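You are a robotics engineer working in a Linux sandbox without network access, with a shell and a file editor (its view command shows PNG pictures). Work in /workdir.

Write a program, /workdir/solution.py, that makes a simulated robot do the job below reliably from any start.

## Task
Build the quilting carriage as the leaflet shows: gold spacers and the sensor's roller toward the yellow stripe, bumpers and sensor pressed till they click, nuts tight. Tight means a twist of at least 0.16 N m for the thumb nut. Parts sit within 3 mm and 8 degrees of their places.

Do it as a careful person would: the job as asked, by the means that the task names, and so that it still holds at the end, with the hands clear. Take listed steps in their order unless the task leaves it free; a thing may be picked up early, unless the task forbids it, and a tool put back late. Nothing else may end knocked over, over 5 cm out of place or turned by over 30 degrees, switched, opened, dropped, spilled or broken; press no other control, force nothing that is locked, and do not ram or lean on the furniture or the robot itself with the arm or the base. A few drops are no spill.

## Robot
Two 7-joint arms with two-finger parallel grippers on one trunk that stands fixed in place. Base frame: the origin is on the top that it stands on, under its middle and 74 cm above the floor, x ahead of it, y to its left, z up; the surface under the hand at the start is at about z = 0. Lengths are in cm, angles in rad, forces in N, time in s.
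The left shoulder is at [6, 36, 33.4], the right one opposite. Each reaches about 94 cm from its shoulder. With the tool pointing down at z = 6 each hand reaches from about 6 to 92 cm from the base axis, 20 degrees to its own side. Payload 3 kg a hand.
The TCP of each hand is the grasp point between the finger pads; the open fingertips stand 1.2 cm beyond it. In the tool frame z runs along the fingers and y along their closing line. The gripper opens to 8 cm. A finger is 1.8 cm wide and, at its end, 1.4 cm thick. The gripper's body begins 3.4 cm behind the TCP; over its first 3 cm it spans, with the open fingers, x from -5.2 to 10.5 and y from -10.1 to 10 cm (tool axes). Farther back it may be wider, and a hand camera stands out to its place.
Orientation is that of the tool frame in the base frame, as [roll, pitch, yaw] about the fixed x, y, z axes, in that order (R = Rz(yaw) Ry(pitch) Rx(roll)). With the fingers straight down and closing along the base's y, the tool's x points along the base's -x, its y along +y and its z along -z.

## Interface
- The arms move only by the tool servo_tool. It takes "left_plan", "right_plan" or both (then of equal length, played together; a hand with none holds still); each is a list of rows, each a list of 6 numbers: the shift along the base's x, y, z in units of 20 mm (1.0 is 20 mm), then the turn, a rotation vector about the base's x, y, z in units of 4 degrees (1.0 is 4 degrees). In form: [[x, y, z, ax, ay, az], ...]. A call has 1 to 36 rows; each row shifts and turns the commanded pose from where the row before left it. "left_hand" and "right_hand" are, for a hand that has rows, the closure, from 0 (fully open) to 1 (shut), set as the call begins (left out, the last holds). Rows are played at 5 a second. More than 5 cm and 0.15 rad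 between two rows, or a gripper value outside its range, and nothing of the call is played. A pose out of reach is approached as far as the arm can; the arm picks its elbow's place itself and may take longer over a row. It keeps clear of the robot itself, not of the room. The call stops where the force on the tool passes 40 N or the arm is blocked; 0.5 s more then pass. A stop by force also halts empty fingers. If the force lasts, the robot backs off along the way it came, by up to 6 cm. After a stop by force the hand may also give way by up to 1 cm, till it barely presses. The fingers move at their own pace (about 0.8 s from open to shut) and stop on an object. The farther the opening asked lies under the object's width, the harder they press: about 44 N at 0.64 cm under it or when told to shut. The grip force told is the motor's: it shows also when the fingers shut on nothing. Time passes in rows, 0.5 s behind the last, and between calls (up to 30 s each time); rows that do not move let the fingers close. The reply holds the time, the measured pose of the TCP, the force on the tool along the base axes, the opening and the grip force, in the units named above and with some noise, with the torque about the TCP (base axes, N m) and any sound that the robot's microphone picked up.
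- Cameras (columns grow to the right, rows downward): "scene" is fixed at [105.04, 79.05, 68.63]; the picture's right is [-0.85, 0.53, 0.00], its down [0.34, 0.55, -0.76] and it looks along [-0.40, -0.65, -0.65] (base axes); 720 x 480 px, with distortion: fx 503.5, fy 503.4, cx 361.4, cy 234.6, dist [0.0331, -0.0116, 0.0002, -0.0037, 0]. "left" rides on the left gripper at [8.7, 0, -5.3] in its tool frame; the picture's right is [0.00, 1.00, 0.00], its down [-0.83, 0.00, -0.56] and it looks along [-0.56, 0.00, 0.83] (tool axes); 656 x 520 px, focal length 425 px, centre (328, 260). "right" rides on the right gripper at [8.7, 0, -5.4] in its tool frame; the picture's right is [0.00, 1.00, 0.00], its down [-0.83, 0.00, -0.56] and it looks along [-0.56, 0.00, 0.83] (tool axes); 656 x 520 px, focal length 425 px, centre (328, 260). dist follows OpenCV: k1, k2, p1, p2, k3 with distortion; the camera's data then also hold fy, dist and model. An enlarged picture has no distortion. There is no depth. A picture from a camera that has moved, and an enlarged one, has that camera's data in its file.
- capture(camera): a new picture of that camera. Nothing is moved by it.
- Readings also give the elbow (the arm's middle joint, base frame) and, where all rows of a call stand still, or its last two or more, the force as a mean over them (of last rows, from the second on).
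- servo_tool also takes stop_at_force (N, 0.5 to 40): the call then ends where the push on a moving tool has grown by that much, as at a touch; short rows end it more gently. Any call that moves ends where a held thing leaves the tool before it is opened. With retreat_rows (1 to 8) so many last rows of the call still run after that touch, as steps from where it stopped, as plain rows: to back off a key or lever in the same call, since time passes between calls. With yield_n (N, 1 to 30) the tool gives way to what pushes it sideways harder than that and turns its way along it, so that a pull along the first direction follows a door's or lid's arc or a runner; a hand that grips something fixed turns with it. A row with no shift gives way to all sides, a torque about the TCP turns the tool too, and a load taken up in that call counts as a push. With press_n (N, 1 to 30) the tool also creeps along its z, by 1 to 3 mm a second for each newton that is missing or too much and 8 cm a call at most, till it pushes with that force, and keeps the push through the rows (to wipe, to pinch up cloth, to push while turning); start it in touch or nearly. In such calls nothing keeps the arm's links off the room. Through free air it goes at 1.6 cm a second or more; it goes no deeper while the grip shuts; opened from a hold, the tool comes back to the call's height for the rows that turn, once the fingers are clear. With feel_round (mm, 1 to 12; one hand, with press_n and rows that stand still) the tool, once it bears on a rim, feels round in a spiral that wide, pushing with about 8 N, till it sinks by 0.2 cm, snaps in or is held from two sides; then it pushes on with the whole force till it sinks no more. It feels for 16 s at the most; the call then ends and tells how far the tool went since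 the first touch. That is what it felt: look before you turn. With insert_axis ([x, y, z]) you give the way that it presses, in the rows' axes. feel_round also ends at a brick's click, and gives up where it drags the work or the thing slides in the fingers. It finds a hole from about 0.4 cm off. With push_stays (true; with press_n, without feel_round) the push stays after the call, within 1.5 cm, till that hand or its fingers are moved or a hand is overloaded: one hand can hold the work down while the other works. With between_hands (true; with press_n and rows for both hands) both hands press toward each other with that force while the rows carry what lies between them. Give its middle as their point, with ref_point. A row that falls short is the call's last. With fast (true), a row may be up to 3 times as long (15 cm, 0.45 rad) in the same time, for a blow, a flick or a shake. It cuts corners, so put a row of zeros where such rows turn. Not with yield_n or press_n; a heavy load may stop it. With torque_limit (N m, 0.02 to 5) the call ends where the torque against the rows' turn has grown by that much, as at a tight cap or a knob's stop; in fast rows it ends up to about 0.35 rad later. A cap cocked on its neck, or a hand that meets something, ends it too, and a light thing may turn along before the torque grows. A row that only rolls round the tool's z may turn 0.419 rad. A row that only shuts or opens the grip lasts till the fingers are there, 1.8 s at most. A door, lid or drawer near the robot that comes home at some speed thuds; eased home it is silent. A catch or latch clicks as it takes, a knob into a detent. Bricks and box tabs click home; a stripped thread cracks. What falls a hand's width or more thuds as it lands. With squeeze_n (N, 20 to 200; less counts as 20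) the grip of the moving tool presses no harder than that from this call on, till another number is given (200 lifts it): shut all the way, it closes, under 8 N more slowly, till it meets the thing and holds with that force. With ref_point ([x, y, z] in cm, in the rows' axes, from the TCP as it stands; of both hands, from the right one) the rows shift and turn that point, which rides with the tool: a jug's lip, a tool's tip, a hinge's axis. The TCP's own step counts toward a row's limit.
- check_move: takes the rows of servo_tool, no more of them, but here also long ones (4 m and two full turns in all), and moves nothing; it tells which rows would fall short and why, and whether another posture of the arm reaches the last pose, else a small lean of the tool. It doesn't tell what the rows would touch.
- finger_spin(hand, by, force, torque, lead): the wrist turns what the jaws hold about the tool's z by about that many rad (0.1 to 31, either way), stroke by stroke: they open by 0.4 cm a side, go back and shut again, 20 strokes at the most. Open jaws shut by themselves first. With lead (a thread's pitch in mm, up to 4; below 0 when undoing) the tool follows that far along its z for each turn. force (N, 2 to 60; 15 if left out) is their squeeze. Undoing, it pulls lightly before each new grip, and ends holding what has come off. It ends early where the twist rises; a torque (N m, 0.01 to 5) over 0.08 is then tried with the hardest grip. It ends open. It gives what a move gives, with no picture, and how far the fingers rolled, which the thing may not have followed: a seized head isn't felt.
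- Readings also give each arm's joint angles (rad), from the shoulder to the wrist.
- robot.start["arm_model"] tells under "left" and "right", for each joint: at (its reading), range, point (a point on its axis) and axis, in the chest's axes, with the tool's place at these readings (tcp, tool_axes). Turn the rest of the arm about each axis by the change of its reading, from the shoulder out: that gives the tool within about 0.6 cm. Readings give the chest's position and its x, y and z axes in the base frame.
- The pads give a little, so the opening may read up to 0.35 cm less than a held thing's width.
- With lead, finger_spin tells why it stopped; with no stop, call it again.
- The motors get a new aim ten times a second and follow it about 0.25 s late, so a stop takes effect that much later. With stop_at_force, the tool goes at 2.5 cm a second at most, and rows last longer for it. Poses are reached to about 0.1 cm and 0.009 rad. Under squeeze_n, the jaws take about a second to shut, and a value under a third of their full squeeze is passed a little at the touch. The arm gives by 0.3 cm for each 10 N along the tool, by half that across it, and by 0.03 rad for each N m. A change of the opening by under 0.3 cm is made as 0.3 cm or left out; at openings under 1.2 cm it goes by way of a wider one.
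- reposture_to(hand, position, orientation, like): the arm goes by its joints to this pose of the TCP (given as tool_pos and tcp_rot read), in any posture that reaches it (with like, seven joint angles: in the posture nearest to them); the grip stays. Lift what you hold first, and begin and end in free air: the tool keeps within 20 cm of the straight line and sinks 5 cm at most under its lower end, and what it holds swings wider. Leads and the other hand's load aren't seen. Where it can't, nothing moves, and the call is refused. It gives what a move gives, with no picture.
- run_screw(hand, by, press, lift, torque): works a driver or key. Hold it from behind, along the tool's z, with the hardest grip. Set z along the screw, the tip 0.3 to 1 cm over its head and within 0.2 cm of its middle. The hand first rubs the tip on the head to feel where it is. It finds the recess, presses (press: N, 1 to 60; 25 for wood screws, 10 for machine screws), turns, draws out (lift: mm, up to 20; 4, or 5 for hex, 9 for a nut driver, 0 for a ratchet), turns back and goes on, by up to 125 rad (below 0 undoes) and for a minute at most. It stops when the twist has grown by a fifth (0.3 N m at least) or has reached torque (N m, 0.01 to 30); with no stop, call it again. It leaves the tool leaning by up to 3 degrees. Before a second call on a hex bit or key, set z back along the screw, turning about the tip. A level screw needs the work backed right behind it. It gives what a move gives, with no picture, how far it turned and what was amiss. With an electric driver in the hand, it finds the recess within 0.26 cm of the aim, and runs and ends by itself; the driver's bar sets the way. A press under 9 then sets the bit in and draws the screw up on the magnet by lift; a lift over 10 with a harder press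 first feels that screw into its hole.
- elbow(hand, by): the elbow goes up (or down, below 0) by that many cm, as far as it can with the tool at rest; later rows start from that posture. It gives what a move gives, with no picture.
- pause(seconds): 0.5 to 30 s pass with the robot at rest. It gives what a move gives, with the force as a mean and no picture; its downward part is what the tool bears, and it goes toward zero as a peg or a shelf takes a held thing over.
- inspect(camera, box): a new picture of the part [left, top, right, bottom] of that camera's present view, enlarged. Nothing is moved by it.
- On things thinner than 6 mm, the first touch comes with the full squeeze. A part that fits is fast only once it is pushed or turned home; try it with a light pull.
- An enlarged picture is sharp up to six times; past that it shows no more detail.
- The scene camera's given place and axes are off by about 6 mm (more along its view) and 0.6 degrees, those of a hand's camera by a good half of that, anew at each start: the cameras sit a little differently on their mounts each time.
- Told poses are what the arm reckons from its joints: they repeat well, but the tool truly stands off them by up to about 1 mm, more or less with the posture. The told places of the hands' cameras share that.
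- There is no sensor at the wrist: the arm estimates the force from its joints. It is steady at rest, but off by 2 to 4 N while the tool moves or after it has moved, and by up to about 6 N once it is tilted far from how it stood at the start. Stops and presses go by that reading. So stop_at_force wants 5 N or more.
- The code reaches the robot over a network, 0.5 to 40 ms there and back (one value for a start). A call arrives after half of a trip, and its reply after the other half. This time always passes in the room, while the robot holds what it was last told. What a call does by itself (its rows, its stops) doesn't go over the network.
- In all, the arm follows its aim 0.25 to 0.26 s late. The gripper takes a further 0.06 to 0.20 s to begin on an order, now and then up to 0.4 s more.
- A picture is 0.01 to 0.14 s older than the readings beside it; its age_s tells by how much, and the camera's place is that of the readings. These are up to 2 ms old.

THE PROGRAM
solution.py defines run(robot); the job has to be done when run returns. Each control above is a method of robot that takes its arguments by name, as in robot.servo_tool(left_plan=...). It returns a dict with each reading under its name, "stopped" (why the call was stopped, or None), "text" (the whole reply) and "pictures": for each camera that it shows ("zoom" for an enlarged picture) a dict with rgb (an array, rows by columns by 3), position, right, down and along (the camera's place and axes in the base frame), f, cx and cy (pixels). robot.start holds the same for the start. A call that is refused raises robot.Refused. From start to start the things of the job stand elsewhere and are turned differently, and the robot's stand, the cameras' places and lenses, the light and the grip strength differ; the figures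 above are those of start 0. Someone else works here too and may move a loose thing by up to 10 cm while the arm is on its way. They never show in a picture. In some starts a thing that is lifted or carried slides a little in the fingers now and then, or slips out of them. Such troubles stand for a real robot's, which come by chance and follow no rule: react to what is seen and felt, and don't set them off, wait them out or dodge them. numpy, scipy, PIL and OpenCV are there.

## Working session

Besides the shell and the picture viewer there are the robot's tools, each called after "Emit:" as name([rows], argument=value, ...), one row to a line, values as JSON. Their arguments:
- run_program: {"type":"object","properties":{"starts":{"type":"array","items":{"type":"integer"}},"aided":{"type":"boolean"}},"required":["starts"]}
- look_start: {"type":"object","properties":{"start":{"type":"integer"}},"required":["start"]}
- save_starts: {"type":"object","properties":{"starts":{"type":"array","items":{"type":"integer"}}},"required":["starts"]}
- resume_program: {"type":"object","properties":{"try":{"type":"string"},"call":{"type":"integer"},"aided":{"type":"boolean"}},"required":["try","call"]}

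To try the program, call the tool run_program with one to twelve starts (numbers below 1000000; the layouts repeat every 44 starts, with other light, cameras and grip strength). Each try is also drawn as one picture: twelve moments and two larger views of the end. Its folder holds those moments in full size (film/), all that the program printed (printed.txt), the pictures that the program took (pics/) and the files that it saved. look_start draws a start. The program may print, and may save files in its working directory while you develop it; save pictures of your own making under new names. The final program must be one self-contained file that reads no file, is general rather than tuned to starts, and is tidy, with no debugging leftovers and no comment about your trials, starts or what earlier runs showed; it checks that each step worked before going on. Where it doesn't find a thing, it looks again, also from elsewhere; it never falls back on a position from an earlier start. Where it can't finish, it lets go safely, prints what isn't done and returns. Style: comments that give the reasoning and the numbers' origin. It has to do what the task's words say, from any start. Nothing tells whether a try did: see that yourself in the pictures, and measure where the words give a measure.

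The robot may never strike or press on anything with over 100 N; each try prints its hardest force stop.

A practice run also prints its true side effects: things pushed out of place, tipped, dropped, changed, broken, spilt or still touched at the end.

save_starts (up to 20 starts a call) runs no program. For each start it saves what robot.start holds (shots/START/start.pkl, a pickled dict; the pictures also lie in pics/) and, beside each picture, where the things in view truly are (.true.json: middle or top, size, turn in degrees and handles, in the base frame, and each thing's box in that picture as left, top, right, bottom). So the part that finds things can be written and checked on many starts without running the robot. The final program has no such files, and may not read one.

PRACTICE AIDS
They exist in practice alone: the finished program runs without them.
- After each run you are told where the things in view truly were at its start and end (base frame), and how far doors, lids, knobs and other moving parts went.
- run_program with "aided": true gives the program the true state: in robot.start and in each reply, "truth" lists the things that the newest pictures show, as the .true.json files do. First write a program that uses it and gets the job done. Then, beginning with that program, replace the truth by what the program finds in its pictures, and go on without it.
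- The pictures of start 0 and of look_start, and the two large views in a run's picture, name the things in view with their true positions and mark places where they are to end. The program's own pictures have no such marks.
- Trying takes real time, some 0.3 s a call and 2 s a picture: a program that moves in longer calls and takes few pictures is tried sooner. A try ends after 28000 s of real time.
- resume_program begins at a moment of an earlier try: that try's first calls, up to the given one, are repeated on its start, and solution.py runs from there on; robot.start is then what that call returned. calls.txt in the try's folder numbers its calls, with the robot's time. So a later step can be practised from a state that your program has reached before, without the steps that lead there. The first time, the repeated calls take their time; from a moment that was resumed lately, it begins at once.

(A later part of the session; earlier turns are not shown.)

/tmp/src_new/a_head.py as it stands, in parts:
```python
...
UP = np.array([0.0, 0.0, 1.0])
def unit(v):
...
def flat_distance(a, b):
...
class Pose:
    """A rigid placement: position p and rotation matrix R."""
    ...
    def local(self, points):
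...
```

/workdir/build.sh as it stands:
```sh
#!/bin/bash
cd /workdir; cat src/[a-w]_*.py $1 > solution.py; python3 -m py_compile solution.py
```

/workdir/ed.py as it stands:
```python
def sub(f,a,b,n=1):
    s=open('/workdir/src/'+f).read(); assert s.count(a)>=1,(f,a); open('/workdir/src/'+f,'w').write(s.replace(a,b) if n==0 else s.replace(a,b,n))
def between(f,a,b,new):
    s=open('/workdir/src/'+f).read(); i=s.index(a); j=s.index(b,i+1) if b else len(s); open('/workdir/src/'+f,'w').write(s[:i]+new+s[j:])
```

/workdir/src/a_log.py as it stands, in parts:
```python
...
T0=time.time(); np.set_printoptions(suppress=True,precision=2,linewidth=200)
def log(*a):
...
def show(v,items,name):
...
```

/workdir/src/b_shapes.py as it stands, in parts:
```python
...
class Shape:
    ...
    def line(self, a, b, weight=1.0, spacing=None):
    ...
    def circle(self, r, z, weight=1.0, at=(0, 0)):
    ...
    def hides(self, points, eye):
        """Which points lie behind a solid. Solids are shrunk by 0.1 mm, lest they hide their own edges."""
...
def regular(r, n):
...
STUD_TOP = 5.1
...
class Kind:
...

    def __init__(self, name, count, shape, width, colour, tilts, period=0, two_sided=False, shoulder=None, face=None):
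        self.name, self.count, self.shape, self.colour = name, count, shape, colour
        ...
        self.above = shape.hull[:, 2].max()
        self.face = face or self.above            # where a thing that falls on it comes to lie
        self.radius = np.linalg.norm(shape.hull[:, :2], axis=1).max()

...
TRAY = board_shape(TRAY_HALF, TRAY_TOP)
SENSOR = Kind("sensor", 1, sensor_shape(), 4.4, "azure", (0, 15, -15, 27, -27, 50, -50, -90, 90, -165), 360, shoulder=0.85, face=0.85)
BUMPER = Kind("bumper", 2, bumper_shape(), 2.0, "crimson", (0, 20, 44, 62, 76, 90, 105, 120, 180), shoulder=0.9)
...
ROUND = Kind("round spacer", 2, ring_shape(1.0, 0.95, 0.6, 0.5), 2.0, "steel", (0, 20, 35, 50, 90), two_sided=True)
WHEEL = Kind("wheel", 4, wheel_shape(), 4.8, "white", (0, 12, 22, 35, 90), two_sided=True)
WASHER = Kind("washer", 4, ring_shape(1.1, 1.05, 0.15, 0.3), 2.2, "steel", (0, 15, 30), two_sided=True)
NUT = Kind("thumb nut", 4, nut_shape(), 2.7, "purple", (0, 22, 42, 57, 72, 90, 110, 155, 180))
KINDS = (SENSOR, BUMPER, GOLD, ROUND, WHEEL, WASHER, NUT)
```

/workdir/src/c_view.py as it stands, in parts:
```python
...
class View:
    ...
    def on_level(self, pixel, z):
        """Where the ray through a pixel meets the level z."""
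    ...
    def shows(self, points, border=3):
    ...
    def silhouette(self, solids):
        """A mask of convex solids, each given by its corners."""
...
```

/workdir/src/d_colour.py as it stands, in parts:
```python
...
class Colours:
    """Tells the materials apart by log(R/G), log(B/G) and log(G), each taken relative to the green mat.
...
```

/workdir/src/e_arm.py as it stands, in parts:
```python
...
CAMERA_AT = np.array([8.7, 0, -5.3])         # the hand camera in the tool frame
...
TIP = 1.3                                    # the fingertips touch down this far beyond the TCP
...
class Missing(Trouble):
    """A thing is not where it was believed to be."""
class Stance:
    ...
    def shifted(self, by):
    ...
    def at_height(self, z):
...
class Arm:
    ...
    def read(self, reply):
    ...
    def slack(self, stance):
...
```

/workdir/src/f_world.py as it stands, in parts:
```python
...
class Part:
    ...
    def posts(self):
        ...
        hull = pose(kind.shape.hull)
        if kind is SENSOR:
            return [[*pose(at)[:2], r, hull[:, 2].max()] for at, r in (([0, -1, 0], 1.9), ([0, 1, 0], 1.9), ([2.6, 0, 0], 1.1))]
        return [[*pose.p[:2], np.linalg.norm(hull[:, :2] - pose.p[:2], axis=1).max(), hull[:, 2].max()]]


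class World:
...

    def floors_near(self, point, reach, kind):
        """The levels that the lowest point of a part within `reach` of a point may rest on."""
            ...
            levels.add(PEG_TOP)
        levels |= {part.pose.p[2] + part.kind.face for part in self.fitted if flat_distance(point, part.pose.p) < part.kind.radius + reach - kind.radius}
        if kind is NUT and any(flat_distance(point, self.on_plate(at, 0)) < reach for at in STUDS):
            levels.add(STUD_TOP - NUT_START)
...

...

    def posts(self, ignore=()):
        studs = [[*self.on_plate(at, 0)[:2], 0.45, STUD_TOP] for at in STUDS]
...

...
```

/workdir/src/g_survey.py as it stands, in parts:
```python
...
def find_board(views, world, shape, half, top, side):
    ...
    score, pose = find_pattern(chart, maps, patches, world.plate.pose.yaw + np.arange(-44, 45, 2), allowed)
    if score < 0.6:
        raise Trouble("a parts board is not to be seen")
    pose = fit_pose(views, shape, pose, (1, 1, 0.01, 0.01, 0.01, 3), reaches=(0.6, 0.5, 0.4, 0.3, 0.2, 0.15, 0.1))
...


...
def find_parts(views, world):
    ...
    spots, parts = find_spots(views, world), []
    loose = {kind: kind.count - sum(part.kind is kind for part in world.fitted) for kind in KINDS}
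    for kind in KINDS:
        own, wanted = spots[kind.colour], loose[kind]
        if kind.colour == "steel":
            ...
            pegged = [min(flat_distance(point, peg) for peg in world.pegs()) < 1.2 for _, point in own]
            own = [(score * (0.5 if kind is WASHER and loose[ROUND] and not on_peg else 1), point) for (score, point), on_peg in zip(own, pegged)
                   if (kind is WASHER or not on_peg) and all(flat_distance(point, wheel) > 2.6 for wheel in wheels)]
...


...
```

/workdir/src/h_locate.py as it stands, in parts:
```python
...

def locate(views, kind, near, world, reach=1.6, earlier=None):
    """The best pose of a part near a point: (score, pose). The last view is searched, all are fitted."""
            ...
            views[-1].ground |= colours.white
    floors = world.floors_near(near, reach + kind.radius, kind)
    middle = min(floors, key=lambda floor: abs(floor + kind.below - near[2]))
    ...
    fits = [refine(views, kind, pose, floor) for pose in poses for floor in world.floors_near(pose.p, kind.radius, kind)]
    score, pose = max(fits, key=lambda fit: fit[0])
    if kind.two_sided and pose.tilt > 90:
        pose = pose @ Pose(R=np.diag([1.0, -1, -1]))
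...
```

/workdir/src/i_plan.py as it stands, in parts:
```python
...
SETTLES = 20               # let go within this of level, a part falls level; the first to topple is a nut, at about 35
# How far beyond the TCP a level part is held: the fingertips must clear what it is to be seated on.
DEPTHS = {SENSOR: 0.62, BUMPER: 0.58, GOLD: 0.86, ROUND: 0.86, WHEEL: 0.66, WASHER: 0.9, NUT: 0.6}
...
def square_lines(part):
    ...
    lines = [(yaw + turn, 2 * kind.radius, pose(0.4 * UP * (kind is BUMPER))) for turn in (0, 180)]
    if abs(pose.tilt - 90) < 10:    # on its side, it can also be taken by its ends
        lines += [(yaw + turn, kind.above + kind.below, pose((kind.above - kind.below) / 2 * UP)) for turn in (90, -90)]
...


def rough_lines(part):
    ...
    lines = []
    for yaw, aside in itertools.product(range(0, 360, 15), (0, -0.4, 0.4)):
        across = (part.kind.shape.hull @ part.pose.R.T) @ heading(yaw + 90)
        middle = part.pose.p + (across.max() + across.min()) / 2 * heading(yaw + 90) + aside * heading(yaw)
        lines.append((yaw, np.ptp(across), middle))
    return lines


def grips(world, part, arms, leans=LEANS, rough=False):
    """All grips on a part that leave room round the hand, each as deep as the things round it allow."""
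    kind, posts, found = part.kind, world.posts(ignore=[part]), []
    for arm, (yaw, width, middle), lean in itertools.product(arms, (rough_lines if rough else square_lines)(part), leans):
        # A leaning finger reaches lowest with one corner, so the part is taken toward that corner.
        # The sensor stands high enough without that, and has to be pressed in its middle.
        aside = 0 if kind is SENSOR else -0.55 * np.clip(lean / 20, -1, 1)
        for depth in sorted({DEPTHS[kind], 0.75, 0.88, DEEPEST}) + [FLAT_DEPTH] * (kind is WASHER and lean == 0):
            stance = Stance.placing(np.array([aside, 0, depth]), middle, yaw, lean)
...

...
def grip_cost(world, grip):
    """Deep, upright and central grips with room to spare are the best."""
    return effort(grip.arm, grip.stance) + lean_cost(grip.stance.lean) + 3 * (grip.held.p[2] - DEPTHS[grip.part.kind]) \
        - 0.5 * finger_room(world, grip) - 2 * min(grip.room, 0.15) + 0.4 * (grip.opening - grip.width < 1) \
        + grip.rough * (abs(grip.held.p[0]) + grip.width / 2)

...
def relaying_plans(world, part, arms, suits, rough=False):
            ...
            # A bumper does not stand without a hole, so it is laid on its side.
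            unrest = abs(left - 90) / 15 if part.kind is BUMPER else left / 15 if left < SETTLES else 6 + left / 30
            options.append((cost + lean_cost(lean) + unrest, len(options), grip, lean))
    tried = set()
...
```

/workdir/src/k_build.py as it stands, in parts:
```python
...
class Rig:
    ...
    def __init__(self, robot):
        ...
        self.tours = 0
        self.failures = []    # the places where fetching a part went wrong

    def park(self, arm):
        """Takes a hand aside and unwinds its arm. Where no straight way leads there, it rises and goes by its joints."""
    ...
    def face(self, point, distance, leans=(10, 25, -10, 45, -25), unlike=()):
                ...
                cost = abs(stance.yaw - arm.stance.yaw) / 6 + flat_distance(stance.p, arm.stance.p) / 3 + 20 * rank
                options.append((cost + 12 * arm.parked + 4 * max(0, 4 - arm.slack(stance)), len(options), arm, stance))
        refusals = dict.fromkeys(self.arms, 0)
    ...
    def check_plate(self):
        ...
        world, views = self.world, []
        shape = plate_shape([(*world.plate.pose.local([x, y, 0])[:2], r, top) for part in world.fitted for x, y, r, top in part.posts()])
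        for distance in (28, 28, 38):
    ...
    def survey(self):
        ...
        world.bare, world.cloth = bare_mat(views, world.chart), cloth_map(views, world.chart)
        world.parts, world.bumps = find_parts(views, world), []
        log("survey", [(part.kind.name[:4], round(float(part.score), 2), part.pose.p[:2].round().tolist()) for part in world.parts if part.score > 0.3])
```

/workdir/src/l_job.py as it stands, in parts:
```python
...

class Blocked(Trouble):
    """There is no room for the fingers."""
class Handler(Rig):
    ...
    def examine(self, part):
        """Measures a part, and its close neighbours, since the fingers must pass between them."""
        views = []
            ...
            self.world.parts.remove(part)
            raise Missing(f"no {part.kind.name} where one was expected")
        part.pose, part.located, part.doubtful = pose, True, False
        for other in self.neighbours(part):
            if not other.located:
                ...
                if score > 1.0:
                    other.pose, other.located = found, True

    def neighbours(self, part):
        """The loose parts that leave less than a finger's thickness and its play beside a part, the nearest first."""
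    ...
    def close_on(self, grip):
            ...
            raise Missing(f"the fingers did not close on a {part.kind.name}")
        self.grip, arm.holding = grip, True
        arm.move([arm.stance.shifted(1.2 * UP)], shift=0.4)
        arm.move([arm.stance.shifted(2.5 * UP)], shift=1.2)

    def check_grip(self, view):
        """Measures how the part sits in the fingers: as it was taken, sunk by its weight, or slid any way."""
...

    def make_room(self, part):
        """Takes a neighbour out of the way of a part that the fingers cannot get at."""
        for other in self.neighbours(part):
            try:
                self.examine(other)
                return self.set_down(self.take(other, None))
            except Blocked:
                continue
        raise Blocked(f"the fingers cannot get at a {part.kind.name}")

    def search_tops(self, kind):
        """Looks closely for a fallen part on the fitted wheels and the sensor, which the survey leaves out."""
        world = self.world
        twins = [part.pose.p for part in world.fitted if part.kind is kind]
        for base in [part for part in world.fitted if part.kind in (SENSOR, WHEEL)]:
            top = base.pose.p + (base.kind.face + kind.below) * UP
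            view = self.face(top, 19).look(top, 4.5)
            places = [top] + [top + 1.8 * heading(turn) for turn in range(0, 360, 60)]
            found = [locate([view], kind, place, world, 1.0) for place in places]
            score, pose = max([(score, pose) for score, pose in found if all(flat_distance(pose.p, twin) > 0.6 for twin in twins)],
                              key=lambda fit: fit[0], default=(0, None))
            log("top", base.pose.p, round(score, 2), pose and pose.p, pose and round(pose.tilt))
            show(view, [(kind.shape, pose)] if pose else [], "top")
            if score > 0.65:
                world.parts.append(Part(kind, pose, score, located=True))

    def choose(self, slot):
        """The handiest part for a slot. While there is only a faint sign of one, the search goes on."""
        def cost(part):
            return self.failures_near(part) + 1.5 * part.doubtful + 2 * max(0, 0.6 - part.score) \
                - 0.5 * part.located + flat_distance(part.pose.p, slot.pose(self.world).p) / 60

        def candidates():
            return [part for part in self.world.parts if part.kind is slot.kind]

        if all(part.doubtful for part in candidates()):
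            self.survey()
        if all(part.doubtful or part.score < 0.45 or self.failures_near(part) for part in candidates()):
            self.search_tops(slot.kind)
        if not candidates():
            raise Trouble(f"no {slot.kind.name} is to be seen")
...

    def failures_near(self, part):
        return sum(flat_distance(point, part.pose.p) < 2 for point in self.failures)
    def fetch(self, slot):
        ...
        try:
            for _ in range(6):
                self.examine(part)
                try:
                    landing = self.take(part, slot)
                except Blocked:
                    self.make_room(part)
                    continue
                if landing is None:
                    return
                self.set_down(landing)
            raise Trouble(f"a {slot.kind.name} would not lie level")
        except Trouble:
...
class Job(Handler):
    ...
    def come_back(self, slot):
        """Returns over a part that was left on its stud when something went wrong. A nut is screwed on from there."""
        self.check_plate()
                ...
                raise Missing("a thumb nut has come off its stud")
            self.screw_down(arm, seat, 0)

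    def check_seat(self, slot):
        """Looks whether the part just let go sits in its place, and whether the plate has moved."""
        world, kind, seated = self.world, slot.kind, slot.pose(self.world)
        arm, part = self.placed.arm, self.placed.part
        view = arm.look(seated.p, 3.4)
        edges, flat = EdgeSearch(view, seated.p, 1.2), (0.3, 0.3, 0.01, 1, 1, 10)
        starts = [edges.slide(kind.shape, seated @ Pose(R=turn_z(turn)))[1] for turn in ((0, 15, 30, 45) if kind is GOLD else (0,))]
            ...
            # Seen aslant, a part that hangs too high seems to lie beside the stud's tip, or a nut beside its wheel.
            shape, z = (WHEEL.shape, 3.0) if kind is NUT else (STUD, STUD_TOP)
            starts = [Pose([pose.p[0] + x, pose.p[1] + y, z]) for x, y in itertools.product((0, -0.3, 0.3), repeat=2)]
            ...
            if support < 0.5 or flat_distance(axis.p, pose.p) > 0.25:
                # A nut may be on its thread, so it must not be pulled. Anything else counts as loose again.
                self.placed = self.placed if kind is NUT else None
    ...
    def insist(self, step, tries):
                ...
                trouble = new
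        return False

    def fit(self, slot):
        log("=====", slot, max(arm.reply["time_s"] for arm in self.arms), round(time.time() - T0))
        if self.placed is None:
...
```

```bash
cd /workdir && cp -r src /tmp/src_029 && cat > /tmp/e1.py <<'E'
from ed import *
sub('b_shapes.py','"steel", (0, 15, 30), two_sided=True)','"steel", (0, 15, 30, 55, 90), two_sided=True)')
# world
between('f_world.py','        if kind is SENSOR:\n            return [[*pose(at)','        return [[*pose.p[:2], np.linalg.norm','''        if kind is SENSOR:
            box, roller = hull[kind.shape.hull[:, 0] < 1.48], hull[kind.shape.hull[:, 0] > 1.48]
            return [[*pose(at)[:2], r, piece[:, 2].max()]
                    for at, r, piece in (([0, -1, 0], 1.9, box), ([0, 1, 0], 1.9, box), ([2.6, 0, 0], 1.1, roller))]
''')
sub('f_world.py','''    def floors_near(''','''    def loose(self, kind):
        """How many parts of a kind are not yet fitted."""
        return kind.count - sum(part.kind is kind for part in self.fitted)

    def add(self, part):
        """Lists a part in the place of earlier signs of it."""
        self.parts = [other for other in self.parts if other.kind is not part.kind
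                      or flat_distance(other.pose.p, part.pose.p) > 1.5 * part.kind.radius] + [part]

    def screened(self, point, eye):
        """The share of a 2 cm disc round a point that fitted parts hide from an eye."""
        points, hidden = point + np.c_[regular(1.0, 8), np.zeros(8)], np.zeros(8, bool)
        for part in self.fitted:
            if flat_distance(point, part.pose.p) < 8:
                hidden |= part.kind.shape.hides(part.pose.local(points), part.pose.local(eye))
        return hidden.mean()

    def way_out(self, part):
        """The level shift that takes a part from under the fitted parts that overhang it."""
        shift = np.zeros(3)
        for x, y, r, top in [post for other in self.fitted for post in other.posts()]:
            away = (part.pose.p - [x, y, 0]) * [1, 1, 0]
            overlap = r + part.posts()[0][2] + 0.1 - np.linalg.norm(away)
            if top > part.pose.p[2] + 1.2 and overlap > np.linalg.norm(shift):
                shift = overlap * unit(away)
        return shift

    def floors_near(''')
sub('g_survey.py','''    loose = {kind: kind.count - sum(part.kind is kind for part in world.fitted) for kind in KINDS}
''','')
sub('g_survey.py','loose[kind]','world.loose(kind)')
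sub('g_survey.py','loose[ROUND]','world.loose(ROUND)')
# locate
between('h_locate.py','def locate(','    floors = world.floors_near(near','''def backdrop(view, kind, near, world):
    """Where a picture shows what a part of a kind may lie on, and not the part."""
    colours = Colours(view.smooth, view.mat)
    if world.plate.outside(near) > kind.radius + 1.6:
        return colours.ground
    # Washers and nuts may have fallen among the fitted parts, of whatever colour.
    if kind is WASHER:
        return ~colours.steel
    if kind is NUT:    # the boss is as yellow as the sensor's roller, but never far from the knob
        knob = cv2.morphologyEx(colours.purple.astype(np.uint8), cv2.MORPH_OPEN, np.ones((5, 5), np.uint8))
        return ~colours.purple & ~(colours.yellow & (cv2.distanceTransform(1 - knob, cv2.DIST_L2, 3) < view.scale(near)))
    return colours.ground | colours.black | (colours.yellow & (view.silhouette(world.stripe()) > 0))


def locate(views, kind, near, world, reach=1.6, earlier=None):
    """The best pose of a part near a point: (score, pose). The last view is searched, all are fitted."""
    views[-1].ground = backdrop(views[-1], kind, near, world)
''')
s=open('/workdir/src/h_locate.py').read().rstrip('\n')+'''


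def find_strays(view, kind, world):
    """The parts of a kind that a close picture shows on the plate and on what is fitted: the clearest first."""
    twins = [part for part in world.fitted if part.kind is kind]
    own = getattr(Colours(view.smooth, view.mat), kind.colour) & (view.silhouette([p.pose(kind.shape.hull * 1.15) for p in twins]) == 0)
    scale, found = view.scale(view.on_level(view.centre, 2.5)), []
    share = cv2.blur(own.astype(np.float32), (int(2 * kind.radius * scale),) * 2)
    while share.max() > 0.1:    # a washer on its rim, seen from above, fills 0.14 of the square round it
        pixel = cv2.minMaxLoc(share)[3]
        cv2.circle(share, pixel, int(1.3 * kind.radius * scale), 0, -1)
        near = view.on_level(pixel, 2.5)
        if world.plate.outside(near) < 3 and view.shows(near[None], border=0.5 * scale)[0]:
            score, pose = locate([view], kind, near, world, 1.1)
            if score > 0.65 and all(np.linalg.norm(pose.p - twin.pose.p) > 0.8 for twin in twins):
                found.append(Part(kind, pose, score, located=True))
    return sorted(found, key=lambda part: -part.score)
'''
open('/workdir/src/h_locate.py','w').write(s)
# plan
sub('i_plan.py','''# How far beyond the TCP a level''','''TOPPLES = 106              # up to here it stays on its side; a nut let go at 119 falls on its head
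# How far beyond the TCP a level''')
sub('i_plan.py','if abs(pose.tilt - 90) < 10:    # on its side','if abs(pose.tilt - 90) < 10 and kind is not WASHER:    # on its side')
sub('i_plan.py','(0, -0.4, 0.4)):','(0, -0.35, 0.35, -0.7, 0.7)):')
sub('i_plan.py','''    """Deep, upright and central grips with room to spare are the best."""
''','''    """Deep, upright and central grips with room to spare and a free view are the best."""
''')
sub('i_plan.py','''        + grip.rough * (abs(grip.held.p[0]) + grip.width / 2)''','''        + grip.rough * (abs(grip.held.p[0]) + grip.width / 2) + world.screened(grip.origin.p, grip.stance.pose(CAMERA_AT) + 5 * UP)''')
sub('i_plan.py','''            unrest = abs(left - 90) / 15 if part.kind is BUMPER else left / 15 if left < SETTLES else 6 + left / 30
''','''            unrest = abs(left - 90) / 15 if part.kind is BUMPER else left / 15 + 5 * (left > SETTLES) + 5 * (left > TOPPLES)
''')
# rig
sub('k_build.py','''                options.append((cost + 12 * arm.parked + 4 * max(0, 4 - arm.slack(stance)), len(options), arm, stance))''','''                cost += 12 * arm.parked + 4 * max(0, 4 - arm.slack(stance)) + 120 * self.world.screened(point, eye)
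                options.append((cost, len(options), arm, stance))''')
sub('k_build.py','''        self.failures = []    # the places where fetching a part went wrong
''','''        self.failures = []    # the places where fetching a part went wrong
        self.searched = None  # the kind for which the plate has been searched since the last survey
''')
sub('k_build.py','world.parts, world.bumps = find_parts(views, world), []','world.parts, world.bumps, self.searched = find_parts(views, world), [], None')
# handler
sub('l_job.py','''            if score < 0.6:
                self.world''','''            if score < 0.6 and self.world.screened(before.p, views[-1].camera.p) < 0.2:
                self.world''')
sub('l_job.py','''        self.grip, arm.holding = grip, True
        arm.move([arm.stance.shifted(1.2 * UP)], shift=0.4)''','''        self.grip, arm.holding = grip, True
        way_out = self.world.way_out(part)
        if way_out.any():
            arm.feel(arm.stance.shifted(way_out + 0.1 * UP), step=0.25)
        arm.move([arm.stance.shifted(1.2 * UP)], shift=0.4)''')
between('l_job.py','    def make_room(','    def failures_near(','''    def make_room(self, part):
        """Takes a neighbour out of the way of a part that the fingers cannot get at."""
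        for other in self.neighbours(part):
            if not self.examine(other):
                return
            try:
                return self.set_down(self.take(other, None))
            except Blocked:
                continue
        raise Blocked(f"the fingers cannot get at a {part.kind.name}")

    def search_plate(self, kind):
        """Looks closely on and round the fitted wheels and the sensor, where the survey may miss a fallen part."""
        world, found = self.world, []
        for base in [part for part in world.fitted if part.kind in (SENSOR, WHEEL)]:
            top = base.pose.p + (base.kind.above + 0.5) * UP
            view = self.face(top, 20).look(top, 5.5)
            strays = find_strays(view, kind, world)
            log("top", base.pose.p, [(round(p.score, 2), world.plate.pose.local(p.pose.p).round(1).tolist(), round(p.pose.tilt)) for p in strays], round(time.time() - T0))
            show(view, [(kind.shape, p.pose) for p in strays], "top")
            found += strays
        for part in sorted(found, key=lambda part: part.score):    # the clearest sighting of a part stands
            world.add(part)
        self.searched = kind

    def choose(self, slot):
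        """Finds and measures the handiest part for a slot. One that is unaccounted for may lie in the way, so it comes first."""
        world, kind = self.world, slot.kind

        def cost(part):
            return self.failures_near(part) + 1.5 * part.doubtful + 2 * max(0, 0.6 - part.score) \\
                - 0.5 * part.located + flat_distance(part.pose.p, slot.pose(world).p) / 60

        def candidates():
            return [part for part in world.parts if part.kind is kind]

        if all(part.doubtful for part in candidates()):
            self.survey()
        if sum(part.score > CLEAR_SIGN for part in candidates()) < world.loose(kind) and self.searched is not kind:
            self.search_plate(kind)
        for part in sorted(candidates(), key=cost):
            if self.examine(part):
                return part
            self.failures.append(part.pose.p)
            if part.score > CLEAR_SIGN and world.plate.outside(part.pose.p) > 0:
                raise Missing(f"a {kind.name} has been moved")
        raise Missing(f"no {kind.name} is to be seen")

''')
sub('l_job.py','''        """Measures a part, and its close neighbours, since the fingers must pass between them."""''','''        """Measures a part, and its close neighbours, since the fingers must pass between them. Tells if it is there."""''')
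sub('l_job.py','''            raise Missing(f"no {part.kind.name} where one was expected")
        part.pose, part.located, part.doubtful = pose, True, False
''','''            return False
        part.pose, part.located, part.doubtful, part.score = pose, True, False, score
        self.world.add(part)
''')
sub('l_job.py','''                    other.pose, other.located = found, True
''','''                    other.pose, other.located = found, True
        return True
''')
sub('l_job.py','''            for _ in range(6):
                self.examine(part)
                try:
                    landing = self.take(part, slot)
                except Blocked:
                    self.make_room(part)
                    continue
                if landing is None:
                    return
                self.set_down(landing)
''','''            for _ in range(7):
                try:
                    landing = self.take(part, slot)
                except Blocked:
                    self.make_room(part)
                else:
                    if landing is None:
                        return
                    self.set_down(landing)
                if not self.examine(part):
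                    raise Missing(f"a {slot.kind.name} is not where it was left")
''')
sub('l_job.py','''class Blocked(Trouble):''','''CLEAR_SIGN = 0.5    # in the survey parts score from 0.55 up, lettering and glints up to 0.4


class Blocked(Trouble):''')
sub('l_job.py','''        """Returns over a part that was left on its stud when something went wrong. A nut is screwed on from there."""''','''        """Returns to a part that was left on its stud when something went wrong, to bring it down from there."""''')
sub('l_job.py','''            self.screw_down(arm, seat, 0)
''','''            self.screw_down(arm, seat, 0)
        elif slot.kind is WASHER:    # it may hang askew on the thread; fingers astride the stud tap it down
            arm.set_fingers(1.4)
            arm.feel(stance.at_height(slot.seat + TIP), 10, step=0.25)
            log("TAP", arm.pose.p[2] - TIP)
            arm.move([stance.shifted(5 * UP)])
            arm.set_fingers(slot.kind.width + 1.4)
''')
between('l_job.py','            shape, z = (WHEEL.shape, 3.0)','                # A nut may be on its thread','''            shape, z = (WHEEL.shape, 3.0) if kind is NUT else (slot.mark, STUD_TOP)
            starts = [Pose([at[0] + x, at[1] + y, z]) for at in (pose.p, seated.p) for x, y in itertools.product((0, -0.3, 0.3), repeat=2)]
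            seen, axis = best_fit(view, shape, starts, flat)
            log("axis", round(seen, 2), round(flat_distance(axis.p, pose.p), 2))
            if support < (0.66 if kind is WASHER else 0.5) or flat_distance(axis.p, pose.p) > 0.25:
''')
E
python3 /tmp/e1.py; grep -h "^VERIFY washer" runs/024*/log.txt runs/025*/log.txt runs/023*/log.txt| awk '{print $9}' | sort -n | head -12 | tr '\n' ' '; echo;  grep -h "^survey" runs/024*/log.txt | python3 -c "
import sys,collections
d=collections.defaultdict(list)
for l in sys.stdin:
    L=eval(l[7:]); 
    if len(L)>=19:
        for k,n in (('sens',1),('bump',2),('gold',2),('roun',2),('whee',4),('wash',4),('thum',4)):
            s=sorted([x[1] for x in L if x[0]==k],reverse=True)
            if len(s)>=n: d[k].append(s[n-1]); d[k+'_junk'].append(s[n] if len(s)>n else 0)
for k in d: print(k,sorted(d[k],reverse='junk' in k)[:6])
"
```

```text
0.73 0.74 0.78 0.79 0.8 0.81 0.81 0.81 0.82 0.82 0.82 0.82 
sens [0.55, 0.6, 0.62, 0.63, 0.63, 0.63]
sens_junk [0, 0, 0, 0, 0, 0]
bump [0.97, 0.97, 0.98, 0.98, 0.98, 0.98]
bump_junk [0, 0, 0, 0, 0, 0]
gold [0.33, 0.34, 0.35, 0.35, 0.41, 0.73]
gold_junk [0.72, 0.58, 0.46, 0.43, 0.41, 0.4]
roun [0.78, 0.79, 0.8, 0.8, 0.8, 0.8]
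roun_junk [0.68, 0.63, 0.61, 0.59, 0.58, 0.55]
whee [0.85, 0.89, 0.89, 0.92, 0.93, 0.93]
whee_junk [0.45, 0.37, 0.32, 0.3, 0, 0]
wash [0.77, 0.77, 0.78, 0.78, 0.79, 0.79]
wash_junk [0.45, 0.45, 0.44, 0.44, 0.44, 0.43]
thum [0.37, 0.44, 0.63, 0.64, 0.68, 0.7]
thum_junk [0, 0, 0, 0, 0, 0]
```

```bash
cd /workdir && cat > /tmp/e2.py <<'E'
from ed import *
between('h_locate.py','    # Washers and nuts may have fallen','def locate(','''    # There a part may also lie on or before fitted ones. The stripe and the sensor's roller are as yellow as brass.
    fitted = view.silhouette([part.pose(part.kind.shape.hull * 1.05) for part in world.fitted] + world.stripe()) > 0
    return colours.ground | colours.black | (fitted & (colours.yellow | ~getattr(colours, kind.colour)))


''')
sub('h_locate.py','''    score, pose = max(fits, key=lambda fit: fit[0])
''','''    twins = [part.pose.p for part in world.fitted if part.kind is kind]
    fits = [(score if all(np.linalg.norm(pose.p - twin) > 0.8 for twin in twins) else 0.0, pose) for score, pose in fits]
    score, pose = max(fits, key=lambda fit: fit[0])
''')
sub('h_locate.py','''    twins = [part for part in world.fitted if part.kind is kind]
    own = getattr(Colours(view.smooth, view.mat), kind.colour) & (view.silhouette([p.pose(kind.shape.hull * 1.15) for p in twins]) == 0)
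''','''    twins = view.silhouette([part.pose(kind.shape.hull * 1.15) for part in world.fitted if part.kind is kind])
    own = getattr(Colours(view.smooth, view.mat), kind.colour) & (twins == 0)
''')
sub('h_locate.py','if score > 0.65 and all(np.linalg.norm(pose.p - twin.pose.p) > 0.8 for twin in twins):','if score > 0.65:')
sub('f_world.py','''        levels |= {part.pose.p[2] + part.kind.face for part in self.fitted if flat_distance(point, part.pose.p) < part.kind.radius + reach - kind.radius}
''','''        levels |= {round(top, 2) for x, y, r, top in self.fitted_posts() if flat_distance(point, (x, y)) < r + reach - kind.radius}
''')
sub('f_world.py','for x, y, r, top in [post for other in self.fitted for post in other.posts()]:','for x, y, r, top in self.fitted_posts():')
sub('f_world.py','''    def posts(self, ignore=()):''','''    def fitted_posts(self):
        return [post for part in self.fitted for post in part.posts()]

    def posts(self, ignore=()):''')
sub('k_build.py','for part in world.fitted for x, y, r, top in part.posts()])','for x, y, r, top in world.fitted_posts()])')
sub('f_world.py','> 1.5 * part.kind.radius] + [part]','> 1.4] + [part]')
sub('b_shapes.py',', shoulder=None, face=None):',', shoulder=None):')
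sub('b_shapes.py','''        self.face = face or self.above            # where a thing that falls on it comes to lie
''','')
sub('b_shapes.py',', shoulder=0.85, face=0.85)',', shoulder=0.85)')
sub('l_job.py','if part.score > CLEAR_SIGN and world.plate','if part.score > CLEAR_SIGN and not part.doubtful and world.plate')
sub('l_job.py','(0.66 if kind is WASHER else 0.5)','(0.58 if kind is WASHER else 0.5)')
sub('l_job.py','CLEAR_SIGN = 0.5    # in the survey parts score from 0.55 up, lettering and glints up to 0.4','CLEAR_SIGN = 0.5    # in the survey most parts score 0.6 and more, lettering and glints up to 0.45')
E
python3 /tmp/e2.py; ./build.sh; python3 t14.py 0 14 0 "[(3,9),(5.3,-10.1),(0.2,0.2,2.7),(7,6.9,3.8),(-2.6,0),(3.0,0)]"; python3 t14.py 0 14 90 "[(4.9,3),(2.2,11.2)]"; echo; python3 t14.py 0 18 180 "[(3.1,3.8),(-2,9.5),(1.4,5.9),(-1.5,7.5),(3,4.2),(0.8,8.9),(7,2.5),(6.4,1.7),(-2.9,0),(0,-30,0.8)]"; python3 t14.py 0 18 0 "[(-1.3,-7.4),(1.7,-9.3),(3.2,0,3.6),(5.2,-11.1),(5.6,-9.5,3.8),(-1.2,6.8)]";  python3 t14.py 0 18 90 "[(-3.2,5.4),(3.3,-10.3),(5.8,3.5)]"
```

```text
(3, 9) -> ('left', -30, 0.0, 3.4, 0.23, array([-0.7 ,  0.  ,  1.35]), True) (array([55.3, -9.7,  2.4]), 0.0, 0) 2.1s
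(5.3, -10.1) -> None None 2.7s
(0.2, 0.2, 2.7) -> ('left', 0, 0.0, 3.4, 0.16, array([0.  , 0.  , 1.35]), False) None 0.1s
(7, 6.9, 3.8) -> ('left', -15, 0.0, 3.4, 0.13, array([ 0.35, -0.  ,  1.35]), True) (array([ 58.2, -10.3,   2.4]), 0.0, 0) 2.0s
(-2.6, 0) -> ('left', 0, 0.0, 3.4, 0.23, array([-0.7 ,  0.  ,  1.35]), True) (array([ 55.2, -10.1,   2.4]), 0.0, 0) 2.9s
(3.0, 0) -> None None 2.8s
(4.9, 3) -> ('left', -90, 0.0, 1.5, 0.73, array([0. , 0. , 0.9]), True) (array([ 57.9, -10.1,   2.8]), 0.0, 90) 1.8s
(2.2, 11.2) -> ('left', -15, 0.0, 3.4, 0.51, array([0. , 0. , 0.9]), True) (array([ 55.9, -10.1,   2.8]), 0.0, 90) 1.4s

(3.1, 3.8) -> ('left', -105, 30.0, 3.9, 0.14, array([-0.55,  0.  ,  1.  ]), False) (array([56.7, -9.6,  2.8]), -29.0, 121) 1.2s
(-2, 9.5) -> None None 4.7s
(1.4, 5.9) -> None None 5.5s
(-1.5, 7.5) -> None None 4.4s
(3, 4.2) -> None None 4.6s
(0.8, 8.9) -> None None 4.2s
(7, 2.5) -> ('right', 120, -15.0, 3.9, 0.12, array([0.41, 0.  , 1.  ]), False) (array([57.9, -9.1,  2.6]), 46.0, 119) 1.0s
(6.4, 1.7) -> ('left', 0, 42.0, 3.3, 0.12, array([-0.55,  0.  ,  1.  ]), False) (array([ 56.9, -10.1,   2.8]), -34.0, 104) 1.0s
(-2.9, 0) -> ('left', 0, 20.0, 3.9, 0.11, array([-1.21,  0.  ,  0.76]), True) (array([ 55. , -10.1,   2.5]), 20.0, 180) 4.5s
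(0, -30, 0.8) -> ('right', 0, -25.0, 3.9, 0.16, array([ 0.55, -0.  ,  1.  ]), False) (array([ 56.9, -10.6,   2.5]), 51.0, 104) 1.6s
(-1.3, -7.4) -> ('left', -15, 0.0, 3.9, 0.38, array([0. , 0. , 0.6]), False) None 0.2s
(1.7, -9.3) -> ('right', 30, 0.0, 3.9, 0.2, array([0.  , 0.  , 0.75]), False) None 0.2s
(3.2, 0, 3.6) -> ('left', 0, 0.0, 3.9, 0.38, array([0. , 0. , 0.6]), False) None 0.1s
(5.2, -11.1) -> ('right', 90, 0.0, 3.9, 0.2, array([0.  , 0.  , 0.75]), False) None 0.2s
(5.6, -9.5, 3.8) -> ('right', 90, 0.0, 3.9, 0.23, array([0. , 0. , 0.6]), False) None 0.2s
(-1.2, 6.8) -> ('left', 15, 0.0, 3.9, 0.2, array([0.  , 0.  , 0.75]), False) None 0.2s
(-3.2, 5.4) -> ('right', 135, 0.0, 3.8, 0.31, array([-0.35, -0.01,  0.6 ]), True) (array([ 56.1, -10.4,   2.8]), 0.0, 90) 2.9s
(3.3, -10.3) -> ('right', 45, 0.0, 3.8, 0.28, array([ 0.  , -0.01,  0.6 ]), True) (array([ 57.9, -10.1,   2.8]), 0.0, 90) 3.0s
(5.8, 3.5) -> ('left', -90, 0.0, 2.8, 0.34, array([0.  , 0.25, 0.6 ]), False) (array([ 57.7, -10.1,   2.8]), 0.0, 90) 0.2s
```

```bash
cd /workdir && cat > /tmp/e3.py <<'E'
from ed import *
sub('i_plan.py','''        lines.append((yaw, np.ptp(across), middle))
    return lines''','''        lines.append((yaw, np.ptp(across), middle))
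    return [line for line in lines if line[1] > 1.1]    # anything thinner cannot be told from empty fingers''')
sub('i_plan.py','''    kind, posts, found = part.kind, world.posts(ignore=[part]), []
''','''    kind, posts, found = part.kind, world.posts(ignore=[part]), []
    # The very tips will do for a washer. They also get a nut from between the stacks, over which the hand has to stay.
    by_tips = kind is WASHER or (kind is NUT and rough and part.pose.tilt > 175)
''')
sub('i_plan.py','[FLAT_DEPTH] * (kind is WASHER and lean == 0)','[FLAT_DEPTH] * (by_tips and lean == 0)')
E
python3 /tmp/e3.py; ./build.sh;  python3 t14.py 0 18 180 "[(3.1,3.8),(-2,9.5),(1.4,5.9),(-1.5,7.5),(3,4.2),(0.8,8.9),(7,2.5),(6.4,1.7),(-2.9,0),(2.3,-7.5),(3.5,-10.5)]"; python3 t14.py 0 14 90 "[(4.9,3),(2.2,11.2)]"; sed -n '/===== thumb nut at (5.5, -7.5)/,/come to rest/p' runs/029_start30/log.txt | tail -22 | cut -c1-170
```

```text
(3.1, 3.8) -> ('left', -105, 30.0, 3.9, 0.14, array([-0.55,  0.  ,  1.  ]), False) (array([56.7, -9.6,  2.8]), -29.0, 121) 1.1s
(-2, 9.5) -> ('left', -150, 0.0, 3.9, 0.3, array([0.  , 0.  , 1.35]), True) (array([ 55.9, -10.1,   2.8]), 0.0, 180) 5.2s
(1.4, 5.9) -> ('left', 30, 0.0, 3.9, 0.3, array([0.  , 0.  , 1.35]), True) (array([ 55.9, -10.1,   2.8]), 0.0, 180) 5.1s
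(-1.5, 7.5) -> ('left', -165, 0.0, 3.9, 0.3, array([0.  , 0.  , 1.35]), True) (array([ 55.9, -10.1,   2.8]), 0.0, 180) 5.2s
(3, 4.2) -> ('left', 45, 0.0, 3.9, 0.3, array([0.  , 0.  , 1.35]), True) (array([ 55.9, -10.1,   2.8]), 0.0, 180) 4.9s
(0.8, 8.9) -> ('left', -45, 0.0, 3.9, 0.3, array([0.  , 0.  , 1.35]), True) (array([ 55.9, -10.1,   2.8]), 0.0, 180) 4.2s
(7, 2.5) -> ('right', 120, -15.0, 3.9, 0.12, array([0.41, 0.  , 1.  ]), False) (array([57.9, -9.1,  2.6]), 46.0, 119) 1.1s
(6.4, 1.7) -> ('left', 0, 42.0, 3.3, 0.12, array([-0.55,  0.  ,  1.  ]), False) (array([ 56.9, -10.1,   2.8]), -34.0, 104) 1.1s
(-2.9, 0) -> ('left', 0, 20.0, 3.9, 0.11, array([-1.21,  0.  ,  0.76]), True) (array([ 55. , -10.1,   2.5]), 20.0, 180) 5.2s
(2.3, -7.5) -> ('left', 0, 0.0, 3.9, 0.16, array([0.  , 0.  , 1.35]), True) (array([ 55.9, -10.1,   2.8]), 0.0, 180) 4.9s
(3.5, -10.5) -> ('right', 60, 0.0, 3.9, 0.3, array([0.  , 0.  , 1.35]), True) (array([ 57.9, -10.1,   2.8]), 0.0, 180) 5.2s
(4.9, 3) -> ('left', -120, 0.0, 2.5, 0.7, array([0. , 0. , 0.9]), True) (array([ 57.9, -10.1,   2.8]), 0.0, 90) 1.3s
(2.2, 11.2) -> ('left', -15, 0.0, 3.4, 0.51, array([0. , 0. , 0.9]), True) (array([ 55.9, -10.1,   2.8]), 0.0, 90) 1.0s
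   l 5  [64.22 21.92 16.46] miss [-0.02 -0.    0.03] gap 4.64 q3 0.3 sag 0  
top [62.73 23.18  3.  ] 0.78 [64.02 23.73  5.22] 71
    [v242]
   l 6  [64.42  6.93 16.42] miss [-0.02  0.01 -0.01] gap 4.64 q3 0.3 sag 0  
top [62.93  8.18  3.  ] 0.75 [64.14  8.95  5.22] 72
    [v243]
   l 8  [53.28 21.81 16.41] miss [ 0.04  0.03 -0.02] gap 4.64 q3 0.3 sag 0  
top [51.73 23.04  3.  ] 0.62 [51.57 23.18  4.7 ] 163
    [v244]
   l 6  [53.38  6.74 16.5 ] miss [-0.06 -0.04  0.07] gap 4.64 q3 0.4 sag 0  
top [51.93  8.04  3.  ] 0.78 [52.29  7.65  2.05] 0
    [v245]
   l 2  [53.85  6.35 13.62] miss [ 0.06 -0.04 -0.01] gap 4.64 q3 0.4 sag 1  
look thumb nut 0.91 [52.49  7.69  2.31] 43 1
    [v246]
   l 13  [51.22  5.92 13.61] miss [-0.09 -0.03 -0.02] gap 4.64 q3 0.5 sag 1  
look thumb nut 0.3 [51.83  8.25  3.47] 22 2
    [v247]
TROUBLE no thumb nut where one was expected
LOST thumb nut at (-5.5, -7.5) on the plate
   l 22  [38.9  58.02 34.04] miss [-0.1   0.01  0.04] gap 4.64 q3 0.1 sag 0  
DONE 5989
```

```bash
cd /workdir && python3 - <<'E'
from ed import *
sub('i_plan.py','''    return [line for line in lines if line[1] > 1.1]    # anything thinner cannot be told from empty fingers''','''    # A washer on its rim must not turn flat to the pads: it is too thin to be told from empty fingers.
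    return [line for line in lines if part.kind is not WASHER or line[1] > 1.9]''')
E
grep -B16 "come to rest" runs/029_start30/log.txt | cut -c1-170;  grep -B8 "met something\|is taken" runs/029_start2[47]/log.txt | cut -c20-190
```

```text
   l 3  [56.09 22.53  5.32] miss [ 0.   -0.01  0.06] gap 4.05 q3 0.2 sag 0  
   l 2  [56.09 22.51  4.5 ] miss [ 0.   -0.03 -0.06] gap 4.05 q3 0.2 sag 0  
   l 6 {'stop_at_force': 6.0} [56.15 22.6   2.66] miss [0.06 0.06 0.  ] gap 4.05 q3 0.2 sag 0  
   l 1  [56.15 22.6   2.65] miss [ 0.06  0.06 -0.01] gap 2.6 q3 0.2 sag 0  
   l 4  [56.16 22.59  3.82] miss [ 0.07  0.05 -0.04] gap 2.6 q3 0.2 sag 0  
   l 4  [56.02 22.56  6.4 ] miss [-0.07  0.02  0.04] gap 2.6 q3 0.3 sag 0  
   l 9  [63.32  8.4   8.92] miss [ 0.11 -0.05  0.03] gap 2.6 q3 0.3 sag 1  
grip 0.93 [ 0.04  0.02 -0.  ] 0.3
grip 0.77 [0.   0.01 0.05] 3.0
grip 0.94 [ 0.07  0.02 -0.02] 0.3
sight 0.67 [-0.04 -0.04 -0.  ]
    [v120]
   l 2  [63.13  8.41  7.67] miss [-0.09  0.02 -0.08] gap 2.6 q3 0.3 sag 1  
   l 2  [63.28  8.4   7.39] miss [0.06 0.01 0.09] gap 2.6 q3 0.3 sag 1  
   l 2  [63.27  8.35  7.34] miss [ 0.05 -0.04  0.34] gap 2.6 q3 0.3 sag 1  
   l 8 {'stop_at_force': 6.0} [63.24  8.42  7.2 ] miss [0.02 0.03 1.25] gap 2.6 q3 0.3 sag 1 stopped in row 2 (left hand): the force on the tool changed by as much as w 
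TROUBLE a thumb nut did not come to rest on its stud
g.txt-    [v113]
g.txt-plan left [58.93 40.5   2.85] 15 0.0 3.9 0.38  None 1752
g.txt-   l 4  [59.03 40.45  7.9 ] miss [ 0.1  -0.05  0.05] gap 3.87 q3 0.4 sag 1  
g.txt-look thumb nut 1.26 [58.95 40.49  2.25] 0 1
g.txt-    [v114]
g.txt-   l 3  [58.88 40.54  5.42] miss [-0.07  0.05 -0.04] gap 3.87 q3 0.4 sag 1  
g.txt-   l 2  [58.97 40.49  4.84] miss [0.02 0.   0.08] gap 3.87 q3 0.4 sag 1  
g.txt-   l 6 {'stop_at_force': 6.0} [58.98 40.5   3.24] miss [0.03 0.01 0.38] gap 3.87 q3 0.3 sag 1 stopped in row 6 (left hand): the force on the tool changed by as much 
g.txt:TROUBLE the fingers met something on the way down to a thumb nut

g.txt-plan right [59.45 16.87  2.62] 60 -15.0 3.9 0.16  (array([57.11, -9.93,  2.75]), 90, 36.0, 129, None) 2153
g.txt-   l 24  [38.97 58.06 34.01] miss [-0.02  0.07  0.01] gap 3.55 q3 0.2 sag 0  
g.txt-   r 30  [59.45 16.68  7.7 ] miss [-0.   -0.19  0.08] gap 3.89 q3 0.6 sag 3  
g.txt-look thumb nut 1.09 [59.4  16.88  1.56] 180 1
g.txt-    [v121]
g.txt-   r 3  [59.47 17.08  5.29] miss [-0.    0.08  0.06] gap 3.89 q3 0.6 sag 3  
g.txt-   r 2  [59.46 16.94  4.5 ] miss [-0.01 -0.06 -0.03] gap 3.89 q3 0.6 sag 3  
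g.txt-   r 6 {'stop_at_force': 6.0} [59.52 17.03  4.46] miss [0.05 0.03 1.83] gap 3.89 q3 0.6 sag 3 stopped in row 3 (right hand): the force on the tool changed by as much
g.txt:TROUBLE the fingers met something on the way down to a thumb nut

g.txt-   l 2  [62.48 28.34  3.86] miss [ 0.01 -0.03  0.02] gap 2.85 q3 0.7 sag 3  
g.txt-   l 6 {'stop_at_force': 6.0} [62.48 28.38  1.94] miss [ 0.01  0.01 -0.  ] gap 2.85 q3 0.7 sag 3  
g.txt-   l 1  [62.48 28.38  1.93] miss [ 0.01  0.01 -0.01] gap 1.58 q3 0.7 sag 3  
g.txt-   l 4  [62.51 28.36  3.12] miss [ 0.04 -0.01 -0.02] gap 1.58 q3 0.7 sag 3  
g.txt-   l 4  [62.44 28.36  5.63] miss [-0.03 -0.01 -0.01] gap 1.57 q3 0.7 sag 3  
g.txt-   l 19  [ 57.29 -10.5    5.83] miss [0.04 0.09 0.04] gap 1.57 q3 0.8 sag 4  
g.txt-ELBOW left 0.6060484316424208 [0.485, 0.833, 0.293, 1.593, -0.316, 0.759, -0.654]
g.txt-   l 13 {'stop_at_force': 6.0} [ 57.25 -10.61   3.63] miss [ 0.   -0.02  0.84] gap 1.57 q3 0.3 sag 1 stopped in row 11 (left hand): the force on the tool changed by 
g.txt:TROUBLE the place for setting a part down is taken
```

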